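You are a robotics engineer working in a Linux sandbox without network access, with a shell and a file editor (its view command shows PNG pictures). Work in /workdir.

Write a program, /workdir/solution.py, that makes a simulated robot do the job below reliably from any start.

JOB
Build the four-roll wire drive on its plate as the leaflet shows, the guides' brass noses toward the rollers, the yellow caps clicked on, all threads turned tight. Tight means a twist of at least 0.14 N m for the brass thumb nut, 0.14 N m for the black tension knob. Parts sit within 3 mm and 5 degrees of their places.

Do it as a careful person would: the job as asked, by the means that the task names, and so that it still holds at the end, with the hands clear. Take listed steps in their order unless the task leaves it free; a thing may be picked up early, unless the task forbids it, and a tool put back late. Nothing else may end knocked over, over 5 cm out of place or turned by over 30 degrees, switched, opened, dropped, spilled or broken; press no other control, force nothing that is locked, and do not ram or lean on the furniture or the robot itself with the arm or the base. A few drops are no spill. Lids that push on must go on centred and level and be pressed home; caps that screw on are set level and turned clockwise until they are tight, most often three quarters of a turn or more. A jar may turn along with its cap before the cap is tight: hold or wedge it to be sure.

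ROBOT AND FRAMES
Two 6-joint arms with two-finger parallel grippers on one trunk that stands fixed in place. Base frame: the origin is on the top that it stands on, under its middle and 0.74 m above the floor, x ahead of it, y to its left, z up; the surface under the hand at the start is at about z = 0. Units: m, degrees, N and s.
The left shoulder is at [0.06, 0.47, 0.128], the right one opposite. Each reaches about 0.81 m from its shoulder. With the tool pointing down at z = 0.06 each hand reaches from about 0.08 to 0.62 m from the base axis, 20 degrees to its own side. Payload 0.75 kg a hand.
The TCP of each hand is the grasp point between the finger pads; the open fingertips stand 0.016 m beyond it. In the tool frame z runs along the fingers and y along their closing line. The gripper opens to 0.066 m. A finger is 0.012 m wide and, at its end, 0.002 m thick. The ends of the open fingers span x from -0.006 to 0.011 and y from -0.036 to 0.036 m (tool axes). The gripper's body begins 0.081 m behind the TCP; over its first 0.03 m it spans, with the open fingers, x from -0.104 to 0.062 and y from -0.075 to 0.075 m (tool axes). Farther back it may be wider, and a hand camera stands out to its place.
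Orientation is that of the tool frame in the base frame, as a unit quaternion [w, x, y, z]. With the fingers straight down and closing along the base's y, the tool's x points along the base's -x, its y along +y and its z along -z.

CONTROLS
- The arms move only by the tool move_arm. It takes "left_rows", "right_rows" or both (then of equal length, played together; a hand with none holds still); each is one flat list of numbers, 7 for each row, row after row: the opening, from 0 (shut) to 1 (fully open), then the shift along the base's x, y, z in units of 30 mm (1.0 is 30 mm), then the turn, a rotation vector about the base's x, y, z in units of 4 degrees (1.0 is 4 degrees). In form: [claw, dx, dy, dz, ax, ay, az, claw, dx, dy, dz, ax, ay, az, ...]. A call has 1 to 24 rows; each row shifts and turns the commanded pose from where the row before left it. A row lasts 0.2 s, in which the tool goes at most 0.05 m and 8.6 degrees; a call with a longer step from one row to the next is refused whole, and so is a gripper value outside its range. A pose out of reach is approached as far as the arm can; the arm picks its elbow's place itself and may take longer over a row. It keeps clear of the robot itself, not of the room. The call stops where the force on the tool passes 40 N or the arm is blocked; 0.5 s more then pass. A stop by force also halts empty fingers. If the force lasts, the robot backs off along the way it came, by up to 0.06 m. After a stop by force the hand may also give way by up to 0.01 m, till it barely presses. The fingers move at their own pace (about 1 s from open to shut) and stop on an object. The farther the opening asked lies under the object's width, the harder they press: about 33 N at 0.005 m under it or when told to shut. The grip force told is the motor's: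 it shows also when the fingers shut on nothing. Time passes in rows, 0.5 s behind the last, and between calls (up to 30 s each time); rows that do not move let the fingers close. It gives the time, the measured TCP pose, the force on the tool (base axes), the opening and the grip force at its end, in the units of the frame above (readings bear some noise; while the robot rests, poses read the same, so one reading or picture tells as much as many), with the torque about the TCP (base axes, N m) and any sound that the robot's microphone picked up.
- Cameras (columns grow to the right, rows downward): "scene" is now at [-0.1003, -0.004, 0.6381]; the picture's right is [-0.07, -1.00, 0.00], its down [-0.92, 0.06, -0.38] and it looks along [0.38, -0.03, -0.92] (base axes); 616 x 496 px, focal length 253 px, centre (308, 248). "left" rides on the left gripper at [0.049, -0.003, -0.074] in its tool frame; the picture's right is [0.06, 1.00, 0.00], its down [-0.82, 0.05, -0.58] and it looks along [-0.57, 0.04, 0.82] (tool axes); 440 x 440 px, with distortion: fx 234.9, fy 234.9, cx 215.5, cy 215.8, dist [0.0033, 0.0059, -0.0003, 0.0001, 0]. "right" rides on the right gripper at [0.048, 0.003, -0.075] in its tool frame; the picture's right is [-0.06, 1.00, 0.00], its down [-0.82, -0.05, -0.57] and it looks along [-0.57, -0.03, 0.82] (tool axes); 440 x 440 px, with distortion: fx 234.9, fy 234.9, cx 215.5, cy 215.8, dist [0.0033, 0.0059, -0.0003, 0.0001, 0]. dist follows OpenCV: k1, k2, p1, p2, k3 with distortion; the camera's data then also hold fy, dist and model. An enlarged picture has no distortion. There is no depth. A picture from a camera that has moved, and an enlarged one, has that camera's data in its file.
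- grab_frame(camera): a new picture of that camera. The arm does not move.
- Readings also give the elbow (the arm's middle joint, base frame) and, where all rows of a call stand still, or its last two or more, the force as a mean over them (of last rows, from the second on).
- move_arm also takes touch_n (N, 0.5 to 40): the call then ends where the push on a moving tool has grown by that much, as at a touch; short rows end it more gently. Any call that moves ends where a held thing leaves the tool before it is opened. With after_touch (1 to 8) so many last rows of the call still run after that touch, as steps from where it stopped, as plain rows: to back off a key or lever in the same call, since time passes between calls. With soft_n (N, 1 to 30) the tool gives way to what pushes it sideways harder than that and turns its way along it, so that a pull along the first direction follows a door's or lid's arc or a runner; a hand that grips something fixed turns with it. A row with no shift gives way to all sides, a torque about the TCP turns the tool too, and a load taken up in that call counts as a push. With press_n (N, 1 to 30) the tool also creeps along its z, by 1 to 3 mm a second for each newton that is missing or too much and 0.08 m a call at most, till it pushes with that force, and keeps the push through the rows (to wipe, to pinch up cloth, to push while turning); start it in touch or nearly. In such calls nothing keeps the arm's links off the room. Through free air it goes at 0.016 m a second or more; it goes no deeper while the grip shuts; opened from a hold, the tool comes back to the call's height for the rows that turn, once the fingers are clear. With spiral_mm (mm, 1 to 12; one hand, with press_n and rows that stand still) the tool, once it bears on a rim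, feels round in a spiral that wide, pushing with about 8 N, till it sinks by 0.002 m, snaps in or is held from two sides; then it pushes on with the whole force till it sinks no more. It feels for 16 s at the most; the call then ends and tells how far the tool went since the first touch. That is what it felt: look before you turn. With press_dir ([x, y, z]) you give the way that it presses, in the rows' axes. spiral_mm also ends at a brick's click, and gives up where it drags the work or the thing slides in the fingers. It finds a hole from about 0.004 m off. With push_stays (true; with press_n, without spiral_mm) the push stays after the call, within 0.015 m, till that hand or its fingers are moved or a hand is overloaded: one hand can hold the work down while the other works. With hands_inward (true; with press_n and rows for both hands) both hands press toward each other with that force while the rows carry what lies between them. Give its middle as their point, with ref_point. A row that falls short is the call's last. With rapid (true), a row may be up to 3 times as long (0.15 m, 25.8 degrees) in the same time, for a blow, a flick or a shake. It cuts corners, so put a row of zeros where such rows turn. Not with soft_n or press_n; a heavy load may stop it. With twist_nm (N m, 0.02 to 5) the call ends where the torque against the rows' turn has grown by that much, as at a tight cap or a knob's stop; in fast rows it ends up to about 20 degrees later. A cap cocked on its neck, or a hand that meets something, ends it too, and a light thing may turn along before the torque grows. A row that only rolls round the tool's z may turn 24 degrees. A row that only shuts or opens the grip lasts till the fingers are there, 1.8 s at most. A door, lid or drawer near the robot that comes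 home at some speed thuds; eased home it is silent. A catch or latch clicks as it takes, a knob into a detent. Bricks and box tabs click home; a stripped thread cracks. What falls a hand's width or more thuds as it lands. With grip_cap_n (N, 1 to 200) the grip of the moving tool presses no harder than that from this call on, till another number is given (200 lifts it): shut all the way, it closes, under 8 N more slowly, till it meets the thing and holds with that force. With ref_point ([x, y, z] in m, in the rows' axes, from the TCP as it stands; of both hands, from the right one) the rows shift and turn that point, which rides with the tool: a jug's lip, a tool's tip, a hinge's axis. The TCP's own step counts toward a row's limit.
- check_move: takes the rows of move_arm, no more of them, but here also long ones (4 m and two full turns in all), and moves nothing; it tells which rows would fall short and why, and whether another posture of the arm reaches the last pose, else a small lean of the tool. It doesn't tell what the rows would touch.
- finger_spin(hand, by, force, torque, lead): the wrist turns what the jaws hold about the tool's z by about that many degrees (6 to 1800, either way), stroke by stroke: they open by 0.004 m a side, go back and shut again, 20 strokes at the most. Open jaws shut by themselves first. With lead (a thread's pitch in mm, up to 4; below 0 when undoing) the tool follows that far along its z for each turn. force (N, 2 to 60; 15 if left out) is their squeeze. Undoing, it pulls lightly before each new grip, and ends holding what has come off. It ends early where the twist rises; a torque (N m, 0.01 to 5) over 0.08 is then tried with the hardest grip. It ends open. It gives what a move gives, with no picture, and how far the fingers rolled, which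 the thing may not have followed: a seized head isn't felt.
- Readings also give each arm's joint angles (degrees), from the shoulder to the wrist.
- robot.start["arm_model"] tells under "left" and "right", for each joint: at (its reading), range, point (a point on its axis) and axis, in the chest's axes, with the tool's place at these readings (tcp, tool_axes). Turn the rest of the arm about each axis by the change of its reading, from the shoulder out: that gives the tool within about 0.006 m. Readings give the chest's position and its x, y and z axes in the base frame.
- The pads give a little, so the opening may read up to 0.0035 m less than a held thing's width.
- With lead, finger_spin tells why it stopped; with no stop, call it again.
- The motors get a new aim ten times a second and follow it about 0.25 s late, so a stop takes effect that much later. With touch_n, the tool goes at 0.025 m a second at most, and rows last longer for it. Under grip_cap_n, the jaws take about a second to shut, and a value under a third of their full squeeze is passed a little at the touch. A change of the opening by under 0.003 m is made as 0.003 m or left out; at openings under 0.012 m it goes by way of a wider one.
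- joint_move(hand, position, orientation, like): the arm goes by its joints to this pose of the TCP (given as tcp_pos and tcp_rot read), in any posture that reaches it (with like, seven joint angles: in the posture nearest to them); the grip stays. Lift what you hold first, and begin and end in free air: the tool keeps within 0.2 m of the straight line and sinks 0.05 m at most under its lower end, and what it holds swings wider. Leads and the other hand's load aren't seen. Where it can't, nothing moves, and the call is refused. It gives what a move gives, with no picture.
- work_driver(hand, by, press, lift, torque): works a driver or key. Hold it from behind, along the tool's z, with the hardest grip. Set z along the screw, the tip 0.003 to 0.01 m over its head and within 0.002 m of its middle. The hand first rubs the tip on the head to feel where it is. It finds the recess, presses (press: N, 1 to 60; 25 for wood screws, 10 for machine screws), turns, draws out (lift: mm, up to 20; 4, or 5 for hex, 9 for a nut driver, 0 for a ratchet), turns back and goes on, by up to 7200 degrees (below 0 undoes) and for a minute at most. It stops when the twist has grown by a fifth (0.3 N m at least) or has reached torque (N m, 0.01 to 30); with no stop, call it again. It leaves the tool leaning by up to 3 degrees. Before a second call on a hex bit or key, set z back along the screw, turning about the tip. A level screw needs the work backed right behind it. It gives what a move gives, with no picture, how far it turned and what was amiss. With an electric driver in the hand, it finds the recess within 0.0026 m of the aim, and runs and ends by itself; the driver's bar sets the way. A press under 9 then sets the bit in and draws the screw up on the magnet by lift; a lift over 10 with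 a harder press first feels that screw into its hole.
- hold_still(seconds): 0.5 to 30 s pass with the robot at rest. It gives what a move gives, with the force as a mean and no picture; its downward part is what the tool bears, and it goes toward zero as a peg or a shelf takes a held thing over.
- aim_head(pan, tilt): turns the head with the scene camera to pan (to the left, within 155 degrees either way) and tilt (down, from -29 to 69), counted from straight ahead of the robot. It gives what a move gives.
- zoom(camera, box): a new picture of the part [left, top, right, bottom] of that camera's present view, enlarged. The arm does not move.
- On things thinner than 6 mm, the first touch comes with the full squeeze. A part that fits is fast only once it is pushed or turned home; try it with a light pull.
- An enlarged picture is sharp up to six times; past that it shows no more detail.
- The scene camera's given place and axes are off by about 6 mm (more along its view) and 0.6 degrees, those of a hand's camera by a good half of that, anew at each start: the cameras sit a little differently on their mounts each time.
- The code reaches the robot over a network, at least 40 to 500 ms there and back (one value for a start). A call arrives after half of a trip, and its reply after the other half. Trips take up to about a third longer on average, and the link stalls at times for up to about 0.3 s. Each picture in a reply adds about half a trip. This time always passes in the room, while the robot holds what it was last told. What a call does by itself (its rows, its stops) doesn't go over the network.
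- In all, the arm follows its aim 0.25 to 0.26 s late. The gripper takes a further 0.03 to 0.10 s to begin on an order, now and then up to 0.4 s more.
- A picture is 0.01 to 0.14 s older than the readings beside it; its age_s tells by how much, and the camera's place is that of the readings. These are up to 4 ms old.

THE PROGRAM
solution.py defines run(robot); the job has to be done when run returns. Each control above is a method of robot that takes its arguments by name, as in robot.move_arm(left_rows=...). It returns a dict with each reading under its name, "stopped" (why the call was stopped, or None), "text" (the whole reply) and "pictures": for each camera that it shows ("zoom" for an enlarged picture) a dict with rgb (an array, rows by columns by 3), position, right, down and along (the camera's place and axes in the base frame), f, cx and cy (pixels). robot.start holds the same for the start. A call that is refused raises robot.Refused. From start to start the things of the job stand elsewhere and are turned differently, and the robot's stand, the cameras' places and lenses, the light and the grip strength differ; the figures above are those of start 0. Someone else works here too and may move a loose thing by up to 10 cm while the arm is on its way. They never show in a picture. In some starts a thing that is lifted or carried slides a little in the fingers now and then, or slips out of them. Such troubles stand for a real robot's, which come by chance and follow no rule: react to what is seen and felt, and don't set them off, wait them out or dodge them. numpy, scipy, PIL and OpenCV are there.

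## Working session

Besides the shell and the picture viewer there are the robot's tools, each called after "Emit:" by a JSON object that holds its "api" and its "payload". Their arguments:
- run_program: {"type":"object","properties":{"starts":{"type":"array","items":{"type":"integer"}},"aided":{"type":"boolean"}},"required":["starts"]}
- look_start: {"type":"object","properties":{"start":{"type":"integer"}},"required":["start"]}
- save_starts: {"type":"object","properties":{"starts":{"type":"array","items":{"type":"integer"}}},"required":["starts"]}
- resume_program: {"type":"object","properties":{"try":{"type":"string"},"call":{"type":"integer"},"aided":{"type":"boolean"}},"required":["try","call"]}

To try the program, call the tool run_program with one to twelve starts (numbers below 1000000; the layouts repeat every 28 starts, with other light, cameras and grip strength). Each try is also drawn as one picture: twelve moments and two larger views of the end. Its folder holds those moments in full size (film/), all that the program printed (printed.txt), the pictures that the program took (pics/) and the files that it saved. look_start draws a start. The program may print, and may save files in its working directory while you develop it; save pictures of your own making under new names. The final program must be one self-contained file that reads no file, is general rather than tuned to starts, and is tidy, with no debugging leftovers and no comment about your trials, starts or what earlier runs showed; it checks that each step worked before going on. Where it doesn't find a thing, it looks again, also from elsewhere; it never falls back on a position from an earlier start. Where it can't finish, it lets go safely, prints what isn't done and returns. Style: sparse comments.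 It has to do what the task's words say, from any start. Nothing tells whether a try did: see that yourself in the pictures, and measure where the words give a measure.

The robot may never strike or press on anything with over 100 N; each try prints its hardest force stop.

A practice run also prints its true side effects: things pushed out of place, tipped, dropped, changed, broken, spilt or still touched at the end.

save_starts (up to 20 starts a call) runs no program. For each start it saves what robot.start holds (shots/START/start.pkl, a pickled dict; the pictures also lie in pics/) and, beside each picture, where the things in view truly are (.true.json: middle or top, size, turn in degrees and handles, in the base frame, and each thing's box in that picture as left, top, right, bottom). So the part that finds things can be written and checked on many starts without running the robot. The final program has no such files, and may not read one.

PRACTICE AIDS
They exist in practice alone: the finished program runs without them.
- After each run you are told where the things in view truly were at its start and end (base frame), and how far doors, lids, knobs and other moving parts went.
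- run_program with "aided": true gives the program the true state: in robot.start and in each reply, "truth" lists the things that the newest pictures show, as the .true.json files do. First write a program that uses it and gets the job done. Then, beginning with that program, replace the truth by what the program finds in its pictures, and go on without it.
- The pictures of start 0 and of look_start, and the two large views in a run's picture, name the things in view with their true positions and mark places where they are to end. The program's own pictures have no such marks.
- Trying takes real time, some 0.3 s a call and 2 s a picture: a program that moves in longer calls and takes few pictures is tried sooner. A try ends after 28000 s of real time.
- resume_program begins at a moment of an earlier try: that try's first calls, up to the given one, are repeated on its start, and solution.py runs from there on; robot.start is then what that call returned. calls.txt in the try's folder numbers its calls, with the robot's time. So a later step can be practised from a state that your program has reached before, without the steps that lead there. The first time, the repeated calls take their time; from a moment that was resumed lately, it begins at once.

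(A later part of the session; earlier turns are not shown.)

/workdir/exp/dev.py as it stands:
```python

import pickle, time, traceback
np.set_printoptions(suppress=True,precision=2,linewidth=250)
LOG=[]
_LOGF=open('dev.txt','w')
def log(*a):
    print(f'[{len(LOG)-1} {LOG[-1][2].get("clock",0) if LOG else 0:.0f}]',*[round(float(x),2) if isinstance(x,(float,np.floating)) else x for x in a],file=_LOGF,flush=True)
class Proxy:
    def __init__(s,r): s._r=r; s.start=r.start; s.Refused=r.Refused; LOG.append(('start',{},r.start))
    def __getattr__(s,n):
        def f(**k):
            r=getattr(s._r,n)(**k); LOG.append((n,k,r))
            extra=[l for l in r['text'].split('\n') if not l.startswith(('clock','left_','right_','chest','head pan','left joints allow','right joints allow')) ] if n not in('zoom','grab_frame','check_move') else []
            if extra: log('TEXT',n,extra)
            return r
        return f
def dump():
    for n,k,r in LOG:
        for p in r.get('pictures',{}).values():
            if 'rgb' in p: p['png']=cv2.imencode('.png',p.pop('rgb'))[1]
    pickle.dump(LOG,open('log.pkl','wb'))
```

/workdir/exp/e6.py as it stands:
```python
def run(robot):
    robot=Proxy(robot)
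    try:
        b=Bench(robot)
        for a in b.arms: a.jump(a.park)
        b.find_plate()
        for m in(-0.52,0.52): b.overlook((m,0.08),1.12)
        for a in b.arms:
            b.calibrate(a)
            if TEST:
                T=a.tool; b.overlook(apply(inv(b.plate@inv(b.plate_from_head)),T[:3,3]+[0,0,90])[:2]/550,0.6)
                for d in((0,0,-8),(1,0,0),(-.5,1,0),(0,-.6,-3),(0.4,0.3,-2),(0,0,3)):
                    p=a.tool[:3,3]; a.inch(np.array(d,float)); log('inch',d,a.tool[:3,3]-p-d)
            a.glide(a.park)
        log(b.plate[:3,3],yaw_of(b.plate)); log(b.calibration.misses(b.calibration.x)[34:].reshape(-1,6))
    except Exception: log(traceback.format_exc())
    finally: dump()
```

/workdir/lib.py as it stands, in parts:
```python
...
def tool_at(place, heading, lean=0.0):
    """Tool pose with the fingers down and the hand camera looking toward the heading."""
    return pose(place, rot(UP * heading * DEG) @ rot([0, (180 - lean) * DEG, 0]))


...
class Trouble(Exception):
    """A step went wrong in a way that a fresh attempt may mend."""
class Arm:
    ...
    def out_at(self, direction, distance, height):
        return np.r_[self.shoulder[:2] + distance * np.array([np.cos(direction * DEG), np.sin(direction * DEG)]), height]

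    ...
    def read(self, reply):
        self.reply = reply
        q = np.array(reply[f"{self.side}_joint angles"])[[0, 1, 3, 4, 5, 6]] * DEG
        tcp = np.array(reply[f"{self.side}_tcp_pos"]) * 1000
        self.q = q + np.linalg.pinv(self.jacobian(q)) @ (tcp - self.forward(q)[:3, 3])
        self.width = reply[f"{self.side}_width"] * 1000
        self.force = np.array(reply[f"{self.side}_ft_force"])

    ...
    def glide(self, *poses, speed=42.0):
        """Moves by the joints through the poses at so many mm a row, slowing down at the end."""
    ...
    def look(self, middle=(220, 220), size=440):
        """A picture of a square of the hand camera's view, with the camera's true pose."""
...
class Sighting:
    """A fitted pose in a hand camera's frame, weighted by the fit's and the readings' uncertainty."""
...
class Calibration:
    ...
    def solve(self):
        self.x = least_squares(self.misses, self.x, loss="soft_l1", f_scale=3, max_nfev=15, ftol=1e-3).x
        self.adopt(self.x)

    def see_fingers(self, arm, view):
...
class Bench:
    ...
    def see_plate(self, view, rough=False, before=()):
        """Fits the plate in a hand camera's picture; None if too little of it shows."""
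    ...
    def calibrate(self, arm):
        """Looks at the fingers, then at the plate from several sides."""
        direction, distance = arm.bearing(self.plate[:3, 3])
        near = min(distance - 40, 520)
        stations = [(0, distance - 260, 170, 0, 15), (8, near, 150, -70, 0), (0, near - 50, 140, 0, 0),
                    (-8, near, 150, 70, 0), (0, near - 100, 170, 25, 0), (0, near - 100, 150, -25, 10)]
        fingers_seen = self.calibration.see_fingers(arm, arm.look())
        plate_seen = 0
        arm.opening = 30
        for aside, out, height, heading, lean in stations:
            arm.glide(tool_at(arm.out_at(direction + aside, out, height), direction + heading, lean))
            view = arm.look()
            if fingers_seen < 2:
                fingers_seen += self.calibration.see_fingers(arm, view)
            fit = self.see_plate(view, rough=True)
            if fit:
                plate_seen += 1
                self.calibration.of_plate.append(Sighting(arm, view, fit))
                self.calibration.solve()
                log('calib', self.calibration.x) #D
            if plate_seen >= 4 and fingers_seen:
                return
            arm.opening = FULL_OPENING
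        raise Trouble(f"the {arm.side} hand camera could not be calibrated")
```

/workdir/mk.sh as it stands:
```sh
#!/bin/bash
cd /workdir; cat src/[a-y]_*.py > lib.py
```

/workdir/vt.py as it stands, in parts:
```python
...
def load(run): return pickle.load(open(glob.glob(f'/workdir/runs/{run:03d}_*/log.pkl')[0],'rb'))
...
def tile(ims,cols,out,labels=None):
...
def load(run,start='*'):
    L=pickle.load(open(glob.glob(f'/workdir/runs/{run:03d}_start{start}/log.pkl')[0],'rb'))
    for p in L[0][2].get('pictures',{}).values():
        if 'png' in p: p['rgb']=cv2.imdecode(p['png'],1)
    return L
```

View /workdir/v/a.png

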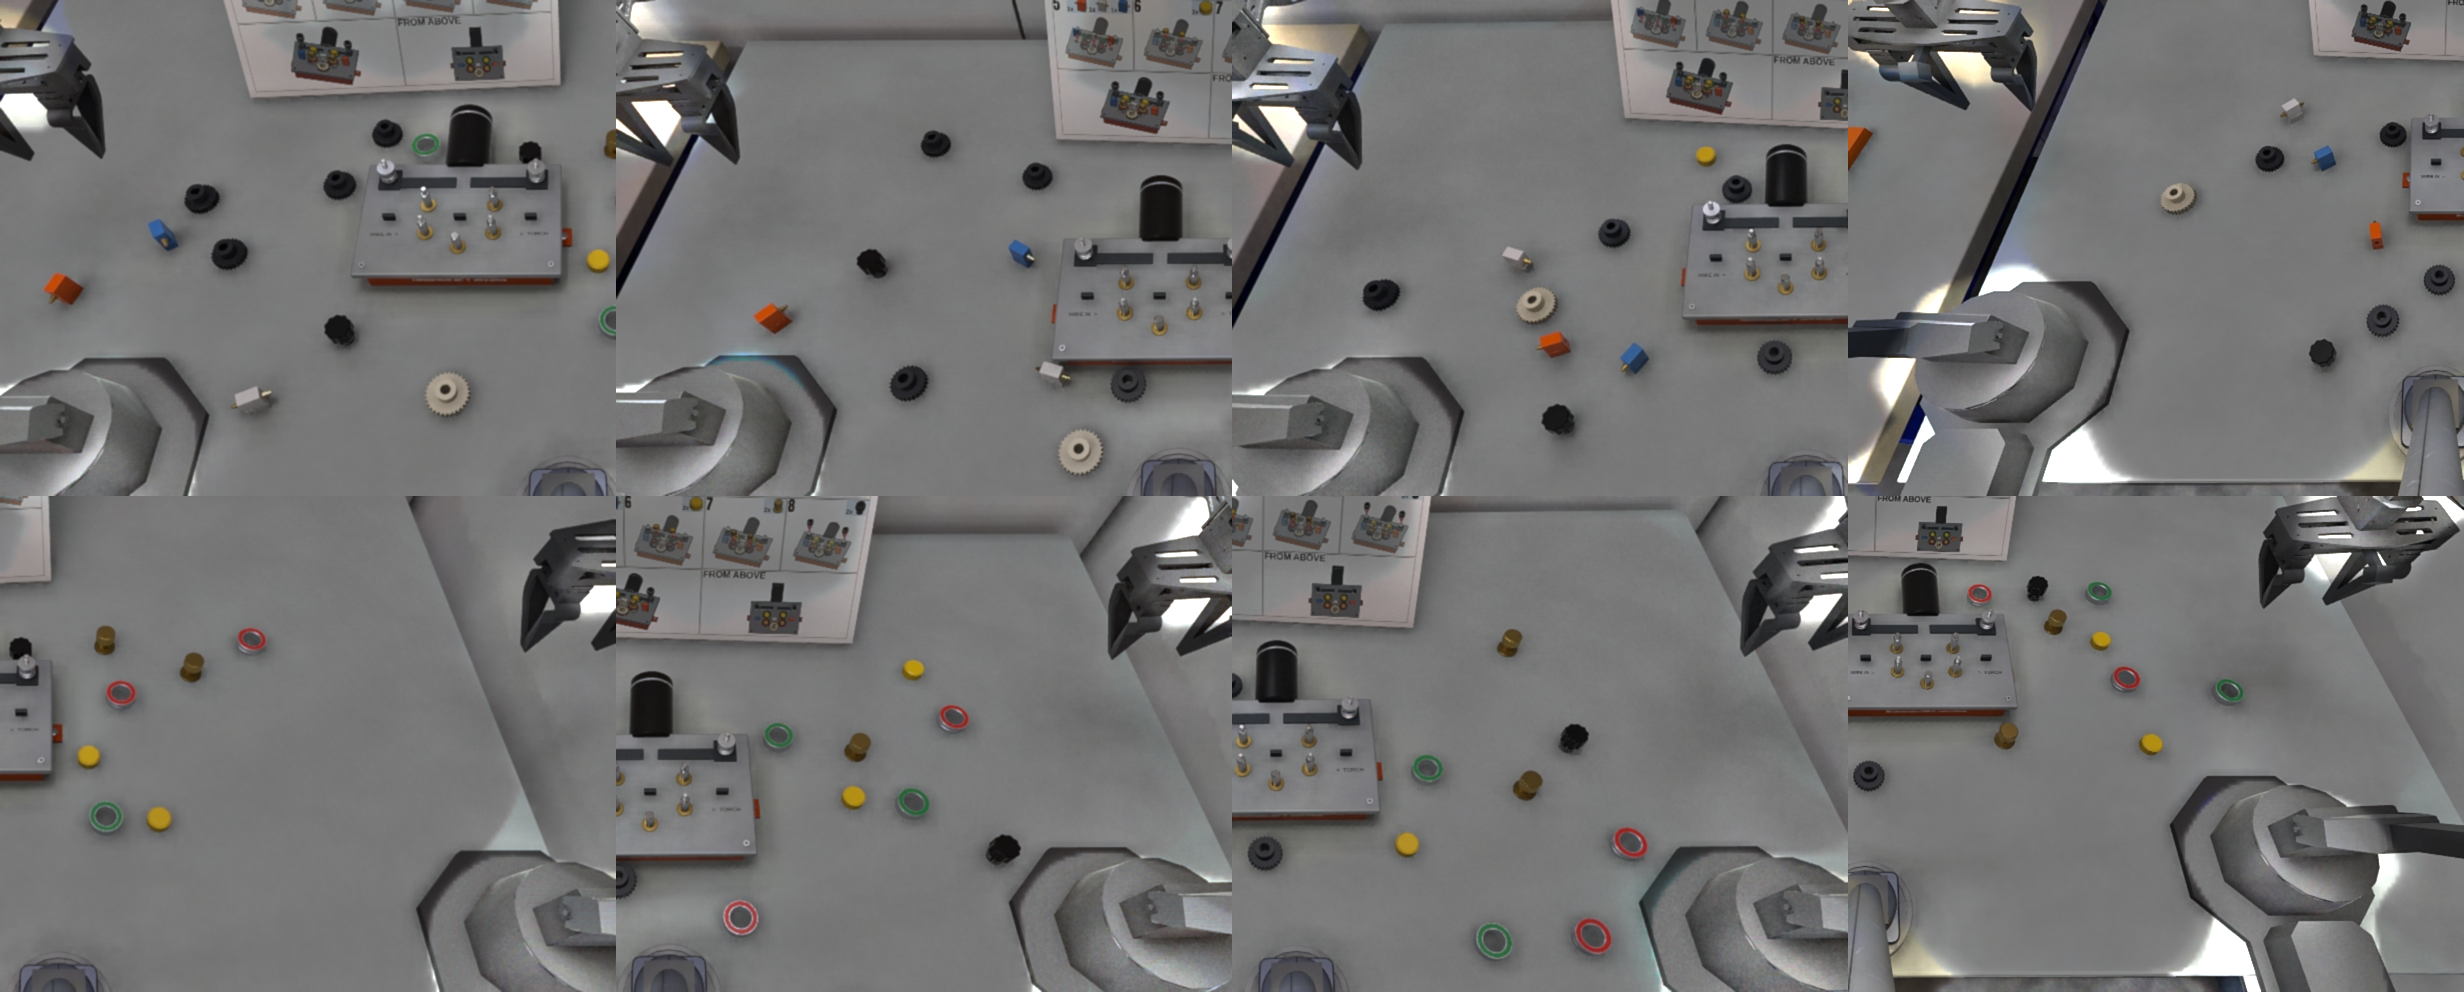

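```bash
cd /workdir && python - <<'E'
from vt import *
ims=[pickle.load(open(f'shots/{s}/start.pkl','rb'))['pictures']['scene']['rgb'][0:360,60:560] for s in range(14)]
tile([cv2.resize(i,None,fx=.75,fy=.75,interpolation=cv2.INTER_AREA) for i in ims],5,'a',range(14))
E
```

```text
(no output)
```

View /workdir/v/a.png

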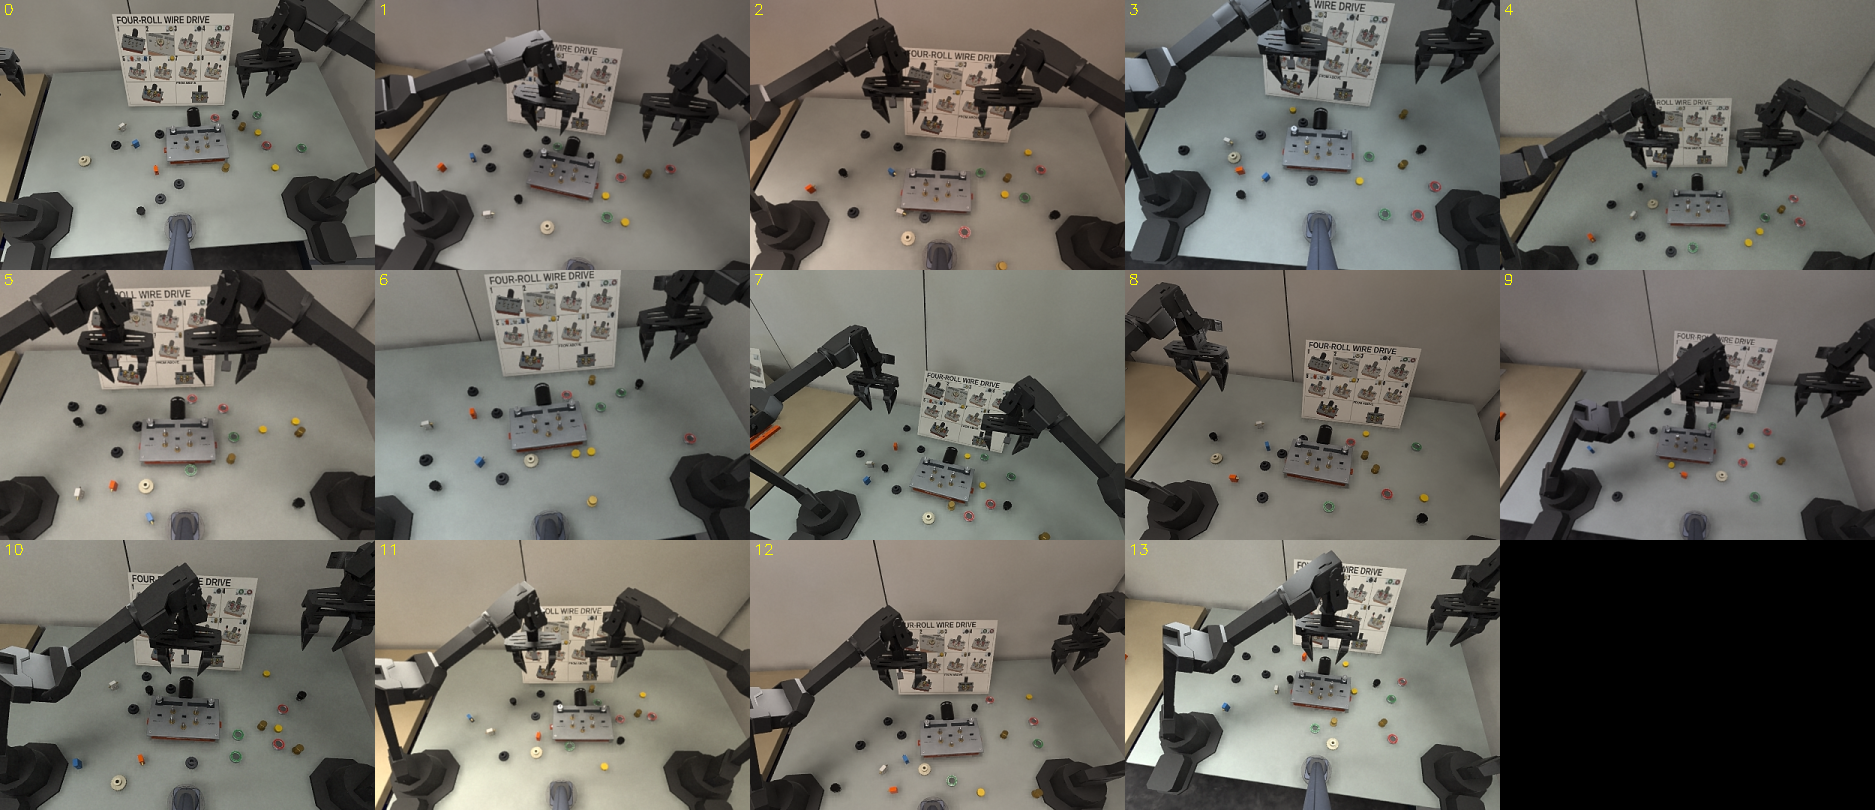

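```bash
cd /workdir && python - <<'E'
s=open('src/f_bench.py').read()
a=s.index("        near = min(distance - 40, 520)"); b=s.index("        raise Trouble(f\"the {arm.side} hand camera")
s=s[:a]+'''        far = min(distance, 525)
        stations = [(0, far, 140, 0, 0), (7, far, 150, -60, 0), (0, distance - 190, 130, 0, 20),
                    (-7, far, 150, 60, 0), (0, far - 60, 170, 25, 0), (0, far - 60, 150, -25, 10)]
        fingers_seen = plate_seen = 0
        for aside, out, height, heading, lean in stations:
            arm.glide(tool_at(arm.out_at(direction + aside, out, height), direction + heading, lean))
            view = arm.look()
            if fingers_seen < 2:
                fingers_seen += self.calibration.see_fingers(arm, view)
            fit = self.see_plate(view, rough=True)
            if fit:
                plate_seen += 1
                self.calibration.of_plate.append(Sighting(arm, view, fit))
                self.calibration.solve()
                log('calib', self.calibration.x) #D
            if plate_seen >= 4 and fingers_seen:
                return
'''+s[b:]
open('src/f_bench.py','w').write(s)
E
./mk.sh; (cat lib.py exp/dev.py exp/e6.py; echo TEST=0) > solution.py
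```

```text
(no output)
```

Emit:
{"api": "run_program", "payload": {"starts": [2,3,4,5,6,7,8,9,10,11,12,13], "aided": true}}

```text
start 2: the program ran to its end; ended at 49 s after 25 calls; force stops 0; side effects: none; picture: runs/009_start2/film.png
truly, at the start (base frame, m): cream drive gear middle [0.055, 0.101, 0.011], turned 160.0 degrees; black hub gear middle [0.127, 0.054, 0.011], turned 20.0 degrees; red feed roller middle [0.337, -0.361, 0.006], turned 28.0 degrees; black hub gear middle [0.471, 0.331, 0.011], turned -88.0 degrees; red feed roller middle [0.084, -0.076, 0.006], turned 56.0 degrees; black hub gear middle [0.414, 0.186, 0.011], turned -168.0 degrees; green pressure roller middle [0.311, -0.137, 0.006], turned 65.0 degrees; black hub gear middle [0.13, 0.295, 0.011], turned 177.0 degrees; green pressure roller middle [0.218, -0.285, 0.006], turned 77.0 degrees; blue inlet guide middle [0.286, 0.185, 0.016], turned -121.0 degrees; white middle guide middle [0.135, 0.135, 0.016], turned -108.0 degrees; orange outlet guide middle [0.207, 0.459, 0.016], turned 136.0 degrees; brass thumb nut middle [0.292, -0.232, 0.015], turned -94.0 degrees; brass thumb nut middle [-0.012, -0.183, 0.015], turned 104.0 degrees; yellow axle cap middle [0.416, -0.327, 0.007], turned -129.0 degrees; yellow axle cap middle [0.227, -0.218, 0.007], turned -76.0 degrees
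truly, at the end (base frame, m): cream drive gear middle [0.055, 0.101, 0.011], turned 160.0 degrees; black hub gear middle [0.127, 0.054, 0.011], turned 20.0 degrees; red feed roller middle [0.337, -0.361, 0.006], turned 28.0 degrees; black hub gear middle [0.471, 0.331, 0.011], turned -88.0 degrees; red feed roller middle [0.084, -0.076, 0.006], turned 56.0 degrees; black hub gear middle [0.414, 0.186, 0.011], turned -168.0 degrees; green pressure roller middle [0.311, -0.137, 0.006], turned 65.0 degrees; black hub gear middle [0.13, 0.295, 0.011], turned 177.0 degrees; green pressure roller middle [0.218, -0.285, 0.006], turned 77.0 degrees; blue inlet guide middle [0.286, 0.185, 0.016], turned -121.0 degrees; white middle guide middle [0.135, 0.135, 0.016], turned -108.0 degrees; orange outlet guide middle [0.207, 0.459, 0.016], turned 136.0 degrees; brass thumb nut middle [0.292, -0.232, 0.015], turned -94.0 degrees; brass thumb nut middle [-0.012, -0.183, 0.015], turned 104.0 degrees; yellow axle cap middle [0.416, -0.327, 0.007], turned -129.0 degrees; yellow axle cap middle [0.227, -0.218, 0.007], turned -76.0 degrees

start 3: the program ran to its end; ended at 48 s after 25 calls; force stops 0; side effects: none; picture: runs/009_start3/film.png
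truly, at the start (base frame, m): cream drive gear middle [0.226, 0.314, 0.011], turned 77.0 degrees; black hub gear middle [0.16, 0.033, 0.011], turned -80.0 degrees; red feed roller middle [0.065, -0.306, 0.006], turned -117.0 degrees; black hub gear middle [0.394, 0.085, 0.011], turned -167.0 degrees; red feed roller middle [0.167, -0.373, 0.006], turned 144.0 degrees; black hub gear middle [0.327, 0.237, 0.011], turned 73.0 degrees; green pressure roller middle [0.061, -0.204, 0.006], turned 20.0 degrees; black hub gear middle [0.243, 0.504, 0.011], turned -4.0 degrees; green pressure roller middle [0.264, -0.16, 0.006], turned -161.0 degrees; blue inlet guide middle [0.152, 0.189, 0.016], turned 144.0 degrees; white middle guide middle [0.283, 0.345, 0.016], turned -109.0 degrees; orange outlet guide middle [0.171, 0.282, 0.016], turned -72.0 degrees; brass thumb nut middle [0.454, -0.293, 0.015], turned 14.0 degrees; brass thumb nut middle [0.238, -0.273, 0.015], turned -144.0 degrees; yellow axle cap middle [0.45, 0.13, 0.007], turned 43.0 degrees; yellow axle cap middle [0.168, -0.126, 0.007], turned -73.0 degrees
truly, at the end (base frame, m): cream drive gear middle [0.226, 0.314, 0.011], turned 77.0 degrees; black hub gear middle [0.16, 0.033, 0.011], turned -80.0 degrees; red feed roller middle [0.065, -0.306, 0.006], turned -117.0 degrees; black hub gear middle [0.394, 0.085, 0.011], turned -167.0 degrees; red feed roller middle [0.167, -0.373, 0.006], turned 144.0 degrees; black hub gear middle [0.327, 0.237, 0.011], turned 73.0 degrees; green pressure roller middle [0.061, -0.204, 0.006], turned 20.0 degrees; black hub gear middle [0.243, 0.504, 0.011], turned -4.0 degrees; green pressure roller middle [0.264, -0.16, 0.006], turned -161.0 degrees; blue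 inlet guide middle [0.152, 0.189, 0.016], turned 144.0 degrees; white middle guide middle [0.283, 0.345, 0.016], turned -109.0 degrees; orange outlet guide middle [0.171, 0.282, 0.016], turned -72.0 degrees; brass thumb nut middle [0.454, -0.293, 0.015], turned 14.0 degrees; brass thumb nut middle [0.238, -0.273, 0.015], turned -144.0 degrees; yellow axle cap middle [0.45, 0.13, 0.007], turned 43.0 degrees; yellow axle cap middle [0.168, -0.126, 0.007], turned -73.0 degrees

start 4: the program ran to its end; ended at 53 s after 25 calls; force stops 0; side effects: none; picture: runs/009_start4/film.png
truly, at the start (base frame, m): cream drive gear middle [0.345, 0.153, 0.011], turned 24.0 degrees; black hub gear middle [0.151, 0.064, 0.011], turned -77.0 degrees; red feed roller middle [0.273, -0.418, 0.006], turned -169.0 degrees; black hub gear middle [0.34, 0.323, 0.011], turned -173.0 degrees; red feed roller middle [0.382, -0.43, 0.006], turned 174.0 degrees; black hub gear middle [0.204, 0.18, 0.011], turned 109.0 degrees; green pressure roller middle [0.29, -0.29, 0.006], turned -179.0 degrees; black hub gear middle [0.12, 0.328, 0.011], turned 20.0 degrees; green pressure roller middle [0.166, -0.011, 0.006], turned 47.0 degrees; blue inlet guide middle [0.502, 0.16, 0.016], turned -113.0 degrees; white middle guide middle [0.285, 0.217, 0.016], turned 150.0 degrees; orange outlet guide middle [0.187, 0.348, 0.016], turned 41.0 degrees; brass thumb nut middle [0.539, -0.233, 0.015], turned 133.0 degrees; brass thumb nut middle [0.325, -0.361, 0.015], turned 21.0 degrees; yellow axle cap middle [0.187, -0.208, 0.007], turned -74.0 degrees; yellow axle cap middle [0.232, -0.257, 0.007], turned -77.0 degrees
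truly, at the end (base frame, m): cream drive gear middle [0.345, 0.153, 0.011], turned 24.0 degrees; black hub gear middle [0.151, 0.064, 0.011], turned -77.0 degrees; red feed roller middle [0.273, -0.418, 0.006], turned -169.0 degrees; black hub gear middle [0.34, 0.323, 0.011], turned -173.0 degrees; red feed roller middle [0.382, -0.43, 0.006], turned 174.0 degrees; black hub gear middle [0.204, 0.18, 0.011], turned 109.0 degrees; green pressure roller middle [0.29, -0.29, 0.006], turned -179.0 degrees; black hub gear middle [0.12, 0.328, 0.011], turned 20.0 degrees; green pressure roller middle [0.166, -0.011, 0.006], turned 47.0 degrees; blue inlet guide middle [0.502, 0.16, 0.016], turned -113.0 degrees; white middle guide middle [0.285, 0.217, 0.016], turned 150.0 degrees; orange outlet guide middle [0.187, 0.348, 0.016], turned 41.0 degrees; brass thumb nut middle [0.539, -0.233, 0.015], turned 133.0 degrees; brass thumb nut middle [0.325, -0.361, 0.015], turned 21.0 degrees; yellow axle cap middle [0.187, -0.208, 0.007], turned -74.0 degrees; yellow axle cap middle [0.232, -0.257, 0.007], turned -77.0 degrees

start 5: the program ran to its end; ended at 50 s after 25 calls; force stops 0; side effects: none; picture: runs/009_start5/film.png
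truly, at the start (base frame, m): cream drive gear middle [0.125, 0.114, 0.011], turned -102.0 degrees; black hub gear middle [0.416, 0.295, 0.011], turned -123.0 degrees; red feed roller middle [0.41, -0.14, 0.006], turned -151.0 degrees; black hub gear middle [0.241, 0.216, 0.011], turned -80.0 degrees; red feed roller middle [0.456, -0.031, 0.006], turned 19.0 degrees; black hub gear middle [0.429, 0.396, 0.011], turned 145.0 degrees; green pressure roller middle [0.291, -0.164, 0.006], turned 121.0 degrees; black hub gear middle [0.341, 0.156, 0.011], turned 121.0 degrees; green pressure roller middle [0.174, -0.02, 0.006], turned 159.0 degrees; blue inlet guide middle [0.027, 0.093, 0.016], turned -153.0 degrees; white middle guide middle [0.103, 0.303, 0.016], turned -1.0 degrees; orange outlet guide middle [0.12, 0.209, 0.016], turned -9.0 degrees; brass thumb nut middle [0.304, -0.384, 0.015], turned -164.0 degrees; brass thumb nut middle [0.209, -0.146, 0.015], turned 115.0 degrees; yellow axle cap middle [0.32, -0.265, 0.007], turned 86.0 degrees; yellow axle cap middle [0.35, -0.383, 0.007], turned 0.0 degrees
truly, at the end (base frame, m): cream drive gear middle [0.125, 0.114, 0.011], turned -102.0 degrees; black hub gear middle [0.416, 0.295, 0.011], turned -123.0 degrees; red feed roller middle [0.41, -0.14, 0.006], turned -151.0 degrees; black hub gear middle [0.241, 0.216, 0.011], turned -80.0 degrees; red feed roller middle [0.456, -0.031, 0.006], turned 19.0 degrees; black hub gear middle [0.429, 0.396, 0.011], turned 145.0 degrees; green pressure roller middle [0.291, -0.164, 0.006], turned 121.0 degrees; black hub gear middle [0.341, 0.156, 0.011], turned 121.0 degrees; green pressure roller middle [0.174, -0.02, 0.006], turned 159.0 degrees;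 blue inlet guide middle [0.027, 0.093, 0.016], turned -153.0 degrees; white middle guide middle [0.103, 0.303, 0.016], turned -1.0 degrees; orange outlet guide middle [0.12, 0.209, 0.016], turned -9.0 degrees; brass thumb nut middle [0.304, -0.384, 0.015], turned -164.0 degrees; brass thumb nut middle [0.209, -0.146, 0.015], turned 115.0 degrees; yellow axle cap middle [0.32, -0.265, 0.007], turned 86.0 degrees; yellow axle cap middle [0.35, -0.383, 0.007], turned 0.0 degrees

start 6: the program ran to its end; ended at 48 s after 25 calls; force stops 0; side effects: none; picture: runs/009_start6/film.png
truly, at the start (base frame, m): cream drive gear middle [0.214, 0.033, 0.011], turned 57.0 degrees; black hub gear middle [0.262, 0.35, 0.011], turned -8.0 degrees; red feed roller middle [0.451, -0.114, 0.006], turned -121.0 degrees; black hub gear middle [0.168, 0.122, 0.011], turned 119.0 degrees; red feed roller middle [0.22, -0.476, 0.006], turned -32.0 degrees; black hub gear middle [0.516, 0.214, 0.011], turned 71.0 degrees; green pressure roller middle [0.383, -0.221, 0.006], turned -59.0 degrees; black hub gear middle [0.408, 0.132, 0.011], turned 34.0 degrees; green pressure roller middle [0.435, -0.307, 0.006], turned -96.0 degrees; blue inlet guide middle [0.23, 0.181, 0.016], turned -40.0 degrees; white middle guide middle [0.383, 0.353, 0.016], turned 99.0 degrees; orange outlet guide middle [0.415, 0.208, 0.016], turned -178.0 degrees; brass thumb nut middle [0.063, -0.125, 0.015], turned 27.0 degrees; brass thumb nut middle [0.503, -0.215, 0.015], turned -153.0 degrees; yellow axle cap middle [0.219, -0.155, 0.007], turned 96.0 degrees; yellow axle cap middle [0.219, -0.106, 0.007], turned -30.0 degrees
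truly, at the end (base frame, m): cream drive gear middle [0.214, 0.033, 0.011], turned 57.0 degrees; black hub gear middle [0.262, 0.35, 0.011], turned -8.0 degrees; red feed roller middle [0.451, -0.114, 0.006], turned -121.0 degrees; black hub gear middle [0.168, 0.122, 0.011], turned 119.0 degrees; red feed roller middle [0.22, -0.476, 0.006], turned -32.0 degrees; black hub gear middle [0.516, 0.214, 0.011], turned 71.0 degrees; green pressure roller middle [0.383, -0.221, 0.006], turned -59.0 degrees; black hub gear middle [0.408, 0.132, 0.011], turned 34.0 degrees; green pressure roller middle [0.435, -0.307, 0.006], turned -96.0 degrees; blue inlet guide middle [0.23, 0.181, 0.016], turned -40.0 degrees; white middle guide middle [0.383, 0.353, 0.016], turned 99.0 degrees; orange outlet guide middle [0.415, 0.208, 0.016], turned -178.0 degrees; brass thumb nut middle [0.063, -0.125, 0.015], turned 27.0 degrees; brass thumb nut middle [0.503, -0.215, 0.015], turned -153.0 degrees; yellow axle cap middle [0.219, -0.155, 0.007], turned 96.0 degrees; yellow axle cap middle [0.219, -0.106, 0.007], turned -30.0 degrees

start 7: the program ran to its end; ended at 58 s after 25 calls; force stops 0; side effects: none; picture: runs/009_start7/film.png
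truly, at the start (base frame, m): cream drive gear middle [0.158, 0.128, 0.011], turned 115.0 degrees; black hub gear middle [0.231, 0.286, 0.011], turned -108.0 degrees; red feed roller middle [0.274, -0.077, 0.006], turned -154.0 degrees; black hub gear middle [0.464, 0.266, 0.011], turned 25.0 degrees; red feed roller middle [0.205, -0.008, 0.006], turned 138.0 degrees; black hub gear middle [0.582, 0.387, 0.011], turned 158.0 degrees; green pressure roller middle [0.499, -0.028, 0.006], turned -171.0 degrees; black hub gear middle [0.356, 0.526, 0.011], turned -36.0 degrees; green pressure roller middle [0.425, -0.147, 0.006], turned -170.0 degrees; blue inlet guide middle [0.234, 0.413, 0.016], turned -15.0 degrees; white middle guide middle [0.307, 0.443, 0.016], turned -70.0 degrees; orange outlet guide middle [0.442, 0.384, 0.016], turned -163.0 degrees; brass thumb nut middle [0.224, 0.061, 0.015], turned 34.0 degrees; brass thumb nut middle [0.204, -0.26, 0.015], turned -112.0 degrees; yellow axle cap middle [0.349, -0.039, 0.007], turned -143.0 degrees; yellow axle cap middle [0.485, 0.047, 0.007], turned 170.0 degrees
truly, at the end (base frame, m): cream drive gear middle [0.158, 0.128, 0.011], turned 115.0 degrees; black hub gear middle [0.231, 0.286, 0.011], turned -108.0 degrees; red feed roller middle [0.274, -0.077, 0.006], turned -154.0 degrees; black hub gear middle [0.464, 0.266, 0.011], turned 25.0 degrees; red feed roller middle [0.205, -0.008, 0.006], turned 138.0 degrees; black hub gear middle [0.582, 0.387, 0.011], turned 158.0 degrees; green pressure roller middle [0.499, -0.028, 0.006], turned -171.0 degrees; black hub gear middle [0.356, 0.526, 0.011], turned -36.0 degrees; green pressure roller middle [0.425, -0.147, 0.006], turned -170.0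 degrees; blue inlet guide middle [0.234, 0.413, 0.016], turned -15.0 degrees; white middle guide middle [0.307, 0.443, 0.016], turned -70.0 degrees; orange outlet guide middle [0.442, 0.384, 0.016], turned -163.0 degrees; brass thumb nut middle [0.224, 0.061, 0.015], turned 34.0 degrees; brass thumb nut middle [0.204, -0.26, 0.015], turned -112.0 degrees; yellow axle cap middle [0.349, -0.039, 0.007], turned -143.0 degrees; yellow axle cap middle [0.485, 0.047, 0.007], turned 170.0 degrees

start 8: the program ran to its end; ended at 49 s after 25 calls; force stops 0; side effects: none; picture: runs/009_start8/film.png
truly, at the start (base frame, m): cream drive gear middle [0.268, 0.455, 0.011], turned 81.0 degrees; black hub gear middle [0.425, 0.154, 0.011], turned 151.0 degrees; red feed roller middle [0.445, -0.036, 0.006], turned 108.0 degrees; black hub gear middle [0.153, 0.232, 0.011], turned 85.0 degrees; red feed roller middle [0.247, -0.178, 0.006], turned 84.0 degrees; black hub gear middle [0.274, 0.264, 0.011], turned -98.0 degrees; green pressure roller middle [0.475, -0.292, 0.006], turned 118.0 degrees; black hub gear middle [0.339, 0.217, 0.011], turned 62.0 degrees; green pressure roller middle [0.164, 0.009, 0.006], turned 106.0 degrees; blue inlet guide middle [0.36, 0.282, 0.016], turned 29.0 degrees; white middle guide middle [0.456, 0.348, 0.016], turned 116.0 degrees; orange outlet guide middle [0.197, 0.347, 0.016], turned 95.0 degrees; brass thumb nut middle [0.336, -0.136, 0.015], turned 179.0 degrees; brass thumb nut middle [0.39, -0.095, 0.015], turned -82.0 degrees; yellow axle cap middle [0.503, -0.094, 0.007], turned -155.0 degrees; yellow axle cap middle [0.258, -0.3, 0.007], turned 4.0 degrees
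truly, at the end (base frame, m): cream drive gear middle [0.268, 0.455, 0.011], turned 81.0 degrees; black hub gear middle [0.425, 0.154, 0.011], turned 151.0 degrees; red feed roller middle [0.445, -0.036, 0.006], turned 108.0 degrees; black hub gear middle [0.153, 0.232, 0.011], turned 85.0 degrees; red feed roller middle [0.247, -0.178, 0.006], turned 84.0 degrees; black hub gear middle [0.274, 0.264, 0.011], turned -98.0 degrees; green pressure roller middle [0.475, -0.292, 0.006], turned 118.0 degrees; black hub gear middle [0.339, 0.217, 0.011], turned 62.0 degrees; green pressure roller middle [0.164, 0.009, 0.006], turned 106.0 degrees; blue inlet guide middle [0.36, 0.282, 0.016], turned 29.0 degrees; white middle guide middle [0.456, 0.348, 0.016], turned 116.0 degrees; orange outlet guide middle [0.197, 0.347, 0.016], turned 95.0 degrees; brass thumb nut middle [0.336, -0.136, 0.015], turned 179.0 degrees; brass thumb nut middle [0.39, -0.095, 0.015], turned -82.0 degrees; yellow axle cap middle [0.503, -0.094, 0.007], turned -155.0 degrees; yellow axle cap middle [0.258, -0.3, 0.007], turned 4.0 degrees

start 9: the program ran to its end; ended at 48 s after 25 calls; force stops 0; side effects: none; picture: runs/009_start9/film.png
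truly, at the start (base frame, m): cream drive gear middle [0.202, -0.085, 0.011], turned 62.0 degrees; black hub gear middle [0.07, 0.295, 0.011], turned 90.0 degrees; red feed roller middle [0.273, -0.168, 0.006], turned 81.0 degrees; black hub gear middle [0.388, 0.231, 0.011], turned 48.0 degrees; red feed roller middle [0.446, -0.281, 0.006], turned -12.0 degrees; black hub gear middle [0.51, 0.188, 0.011], turned -2.0 degrees; green pressure roller middle [0.449, -0.034, 0.006], turned 14.0 degrees; green pressure roller middle [0.135, -0.209, 0.006], turned 144.0 degrees; blue inlet guide middle [0.25, 0.471, 0.016], turned 55.0 degrees; orange outlet guide middle [0.184, 0.064, 0.016], turned -105.0 degrees; brass thumb nut middle [0.298, -0.321, 0.015], turned -104.0 degrees; brass thumb nut middle [0.514, -0.099, 0.015], turned -21.0 degrees; yellow axle cap middle [0.224, 0.118, 0.007], turned 56.0 degrees; yellow axle cap middle [0.36, -0.207, 0.007], turned 87.0 degrees; black tension knob middle [0.344, 0.318, 0.016], turned -65.0 degrees; black tension knob middle [0.427, -0.157, 0.016], turned -130.0 degrees
truly, at the end (base frame, m): cream drive gear middle [0.202, -0.085, 0.011], turned 62.0 degrees; black hub gear middle [0.07, 0.295, 0.011], turned 90.0 degrees; red feed roller middle [0.273, -0.168, 0.006], turned 81.0 degrees; black hub gear middle [0.388, 0.231, 0.011], turned 48.0 degrees; red feed roller middle [0.446, -0.281, 0.006], turned -12.0 degrees; black hub gear middle [0.51, 0.188, 0.011], turned -2.0 degrees; green pressure roller middle [0.449, -0.034, 0.006], turned 14.0 degrees; black hub gear middle [0.529, 0.421, 0.011], turned 84.0 degrees; green pressure roller middle [0.135, -0.209, 0.006], turned 144.0 degrees; blue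 inlet guide middle [0.25, 0.471, 0.016], turned 55.0 degrees; white middle guide middle [0.581, 0.262, 0.016], turned 67.0 degrees; orange outlet guide middle [0.184, 0.064, 0.016], turned -105.0 degrees; brass thumb nut middle [0.298, -0.321, 0.015], turned -104.0 degrees; brass thumb nut middle [0.514, -0.099, 0.015], turned -21.0 degrees; yellow axle cap middle [0.224, 0.118, 0.007], turned 56.0 degrees; yellow axle cap middle [0.36, -0.207, 0.007], turned 87.0 degrees

start 10: the program ran to its end; ended at 52 s after 25 calls; force stops 0; side effects: none; picture: runs/009_start10/film.png
truly, at the start (base frame, m): cream drive gear middle [0.051, 0.201, 0.011], turned 66.0 degrees; black hub gear middle [0.309, 0.201, 0.011], turned 5.0 degrees; red feed roller middle [0.337, -0.323, 0.006], turned -33.0 degrees; black hub gear middle [0.124, -0.011, 0.011], turned 134.0 degrees; red feed roller middle [0.2, -0.288, 0.006], turned 174.0 degrees; black hub gear middle [0.459, 0.176, 0.011], turned -31.0 degrees; green pressure roller middle [0.227, -0.16, 0.006], turned -100.0 degrees; black hub gear middle [0.405, 0.078, 0.011], turned 43.0 degrees; green pressure roller middle [0.15, -0.148, 0.006], turned -68.0 degrees; blue inlet guide middle [0.103, 0.335, 0.016], turned 20.0 degrees; white middle guide middle [0.401, 0.288, 0.016], turned -47.0 degrees; orange outlet guide middle [0.118, 0.141, 0.016], turned 23.0 degrees; brass thumb nut middle [0.184, -0.345, 0.015], turned 116.0 degrees; brass thumb nut middle [0.264, -0.242, 0.015], turned -36.0 degrees; yellow axle cap middle [0.499, -0.288, 0.007], turned -80.0 degrees; yellow axle cap middle [0.259, -0.297, 0.007], turned 102.0 degrees
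truly, at the end (base frame, m): cream drive gear middle [0.051, 0.201, 0.011], turned 66.0 degrees; black hub gear middle [0.309, 0.201, 0.011], turned 5.0 degrees; red feed roller middle [0.337, -0.323, 0.006], turned -33.0 degrees; black hub gear middle [0.124, -0.011, 0.011], turned 134.0 degrees; red feed roller middle [0.2, -0.288, 0.006], turned 174.0 degrees; black hub gear middle [0.459, 0.176, 0.011], turned -31.0 degrees; green pressure roller middle [0.227, -0.16, 0.006], turned -100.0 degrees; black hub gear middle [0.405, 0.078, 0.011], turned 43.0 degrees; green pressure roller middle [0.15, -0.148, 0.006], turned -68.0 degrees; blue inlet guide middle [0.103, 0.335, 0.016], turned 20.0 degrees; white middle guide middle [0.401, 0.288, 0.016], turned -47.0 degrees; orange outlet guide middle [0.118, 0.141, 0.016], turned 23.0 degrees; brass thumb nut middle [0.184, -0.345, 0.015], turned 116.0 degrees; brass thumb nut middle [0.264, -0.242, 0.015], turned -36.0 degrees; yellow axle cap middle [0.499, -0.288, 0.007], turned -80.0 degrees; yellow axle cap middle [0.259, -0.297, 0.007], turned 102.0 degrees

start 11: the program ran to its end; ended at 52 s after 25 calls; force stops 0; side effects: none; picture: runs/009_start11/film.png
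truly, at the start (base frame, m): cream drive gear middle [0.152, 0.093, 0.011], turned -151.0 degrees; black hub gear middle [0.433, 0.095, 0.011], turned -168.0 degrees; red feed roller middle [0.313, -0.376, 0.006], turned 171.0 degrees; black hub gear middle [0.138, 0.213, 0.011], turned -65.0 degrees; red feed roller middle [0.299, -0.241, 0.006], turned 84.0 degrees; black hub gear middle [0.379, 0.018, 0.011], turned 45.0 degrees; green pressure roller middle [0.383, -0.156, 0.006], turned 19.0 degrees; black hub gear middle [0.314, 0.109, 0.011], turned -122.0 degrees; green pressure roller middle [0.177, -0.031, 0.006], turned -36.0 degrees; blue inlet guide middle [0.293, 0.37, 0.016], turned -138.0 degrees; white middle guide middle [0.233, 0.277, 0.016], turned 111.0 degrees; orange outlet guide middle [0.219, 0.088, 0.016], turned 169.0 degrees; brass thumb nut middle [0.456, -0.136, 0.015], turned 44.0 degrees; brass thumb nut middle [0.326, -0.318, 0.015], turned 5.0 degrees; yellow axle cap middle [0.428, -0.363, 0.007], turned -31.0 degrees; yellow axle cap middle [0.1, -0.155, 0.007], turned -84.0 degrees
truly, at the end (base frame, m): cream drive gear middle [0.152, 0.093, 0.011], turned -151.0 degrees; black hub gear middle [0.433, 0.095, 0.011], turned -168.0 degrees; red feed roller middle [0.313, -0.376, 0.006], turned 171.0 degrees; black hub gear middle [0.138, 0.213, 0.011], turned -65.0 degrees; red feed roller middle [0.299, -0.241, 0.006], turned 84.0 degrees; black hub gear middle [0.379, 0.018, 0.011], turned 45.0 degrees; green pressure roller middle [0.383, -0.156, 0.006], turned 19.0 degrees; black hub gear middle [0.314, 0.109, 0.011], turned -122.0 degrees; green pressure roller middle [0.177, -0.031, 0.006], turned -36.0 degrees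; blue inlet guide middle [0.293, 0.37, 0.016], turned -138.0 degrees; white middle guide middle [0.233, 0.277, 0.016], turned 111.0 degrees; orange outlet guide middle [0.219, 0.088, 0.016], turned 169.0 degrees; brass thumb nut middle [0.456, -0.136, 0.015], turned 44.0 degrees; brass thumb nut middle [0.326, -0.318, 0.015], turned 5.0 degrees; yellow axle cap middle [0.428, -0.363, 0.007], turned -31.0 degrees; yellow axle cap middle [0.1, -0.155, 0.007], turned -84.0 degrees

start 12: the program ran to its end; ended at 49 s after 25 calls; force stops 0; side effects: none; picture: runs/009_start12/film.png
truly, at the start (base frame, m): cream drive gear middle [0.154, 0.023, 0.011], turned -38.0 degrees; black hub gear middle [0.378, -0.006, 0.011], turned -101.0 degrees; red feed roller middle [0.333, -0.439, 0.006], turned -37.0 degrees; black hub gear middle [0.374, 0.172, 0.011], turned -145.0 degrees; red feed roller middle [0.461, -0.281, 0.006], turned -109.0 degrees; black hub gear middle [0.303, 0.111, 0.011], turned -94.0 degrees; green pressure roller middle [0.23, -0.421, 0.006], turned 57.0 degrees; black hub gear middle [0.267, 0.271, 0.011], turned 170.0 degrees; green pressure roller middle [0.106, -0.071, 0.006], turned 73.0 degrees; blue inlet guide middle [0.196, 0.092, 0.016], turned 30.0 degrees; white middle guide middle [0.158, 0.167, 0.016], turned 141.0 degrees; orange outlet guide middle [0.084, 0.132, 0.016], turned -84.0 degrees; brass thumb nut middle [0.275, -0.298, 0.015], turned -117.0 degrees; brass thumb nut middle [0.046, -0.349, 0.015], turned 24.0 degrees; yellow axle cap middle [0.469, -0.466, 0.007], turned -114.0 degrees; yellow axle cap middle [0.062, -0.164, 0.007], turned 14.0 degrees
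truly, at the end (base frame, m): cream drive gear middle [0.154, 0.023, 0.011], turned -38.0 degrees; black hub gear middle [0.378, -0.006, 0.011], turned -101.0 degrees; red feed roller middle [0.333, -0.439, 0.006], turned -37.0 degrees; black hub gear middle [0.374, 0.172, 0.011], turned -145.0 degrees; red feed roller middle [0.461, -0.281, 0.006], turned -109.0 degrees; black hub gear middle [0.303, 0.111, 0.011], turned -94.0 degrees; green pressure roller middle [0.23, -0.421, 0.006], turned 57.0 degrees; black hub gear middle [0.267, 0.271, 0.011], turned 170.0 degrees; green pressure roller middle [0.106, -0.071, 0.006], turned 73.0 degrees; blue inlet guide middle [0.196, 0.092, 0.016], turned 30.0 degrees; white middle guide middle [0.158, 0.167, 0.016], turned 141.0 degrees; orange outlet guide middle [0.084, 0.132, 0.016], turned -84.0 degrees; brass thumb nut middle [0.275, -0.298, 0.015], turned -117.0 degrees; brass thumb nut middle [0.046, -0.349, 0.015], turned 24.0 degrees; yellow axle cap middle [0.469, -0.466, 0.007], turned -114.0 degrees; yellow axle cap middle [0.062, -0.164, 0.007], turned 14.0 degrees

start 13: the program ran to its end; ended at 53 s after 25 calls; force stops 0; side effects: none; picture: runs/009_start13/film.png
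truly, at the start (base frame, m): cream drive gear middle [0.108, -0.048, 0.011], turned -172.0 degrees; black hub gear middle [0.384, 0.27, 0.011], turned 69.0 degrees; red feed roller middle [0.158, -0.268, 0.006], turned 111.0 degrees; black hub gear middle [0.341, 0.392, 0.011], turned 157.0 degrees; red feed roller middle [0.429, -0.321, 0.006], turned 50.0 degrees; black hub gear middle [0.472, 0.385, 0.011], turned -55.0 degrees; green pressure roller middle [0.159, 0.025, 0.006], turned -65.0 degrees; black hub gear middle [0.534, 0.259, 0.011], turned -134.0 degrees; green pressure roller middle [0.335, -0.271, 0.006], turned -128.0 degrees; blue inlet guide middle [0.191, 0.384, 0.016], turned 169.0 degrees; white middle guide middle [0.305, 0.203, 0.016], turned -176.0 degrees; orange outlet guide middle [0.503, 0.116, 0.016], turned 161.0 degrees; brass thumb nut middle [0.218, -0.232, 0.015], turned -121.0 degrees; brass thumb nut middle [0.194, -0.044, 0.015], turned 136.0 degrees; yellow axle cap middle [0.493, -0.073, 0.007], turned -25.0 degrees; yellow axle cap middle [0.351, -0.118, 0.007], turned 59.0 degrees
truly, at the end (base frame, m): cream drive gear middle [0.108, -0.048, 0.011], turned -172.0 degrees; black hub gear middle [0.384, 0.27, 0.011], turned 69.0 degrees; red feed roller middle [0.158, -0.268, 0.006], turned 111.0 degrees; black hub gear middle [0.341, 0.392, 0.011], turned 157.0 degrees; red feed roller middle [0.429, -0.321, 0.006], turned 50.0 degrees; black hub gear middle [0.472, 0.385, 0.011], turned -55.0 degrees; green pressure roller middle [0.159, 0.025, 0.006], turned -65.0 degrees; black hub gear middle [0.534, 0.259, 0.011], turned -134.0 degrees; green pressure roller middle [0.335, -0.271, 0.006], turned -128.0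 degrees; blue inlet guide middle [0.191, 0.384, 0.016], turned 169.0 degrees; white middle guide middle [0.305, 0.203, 0.016], turned -176.0 degrees; orange outlet guide middle [0.503, 0.116, 0.016], turned 161.0 degrees; brass thumb nut middle [0.218, -0.232, 0.015], turned -121.0 degrees; brass thumb nut middle [0.194, -0.044, 0.015], turned 136.0 degrees; yellow axle cap middle [0.493, -0.073, 0.007], turned -25.0 degrees; yellow axle cap middle [0.351, -0.118, 0.007], turned 59.0 degrees
```

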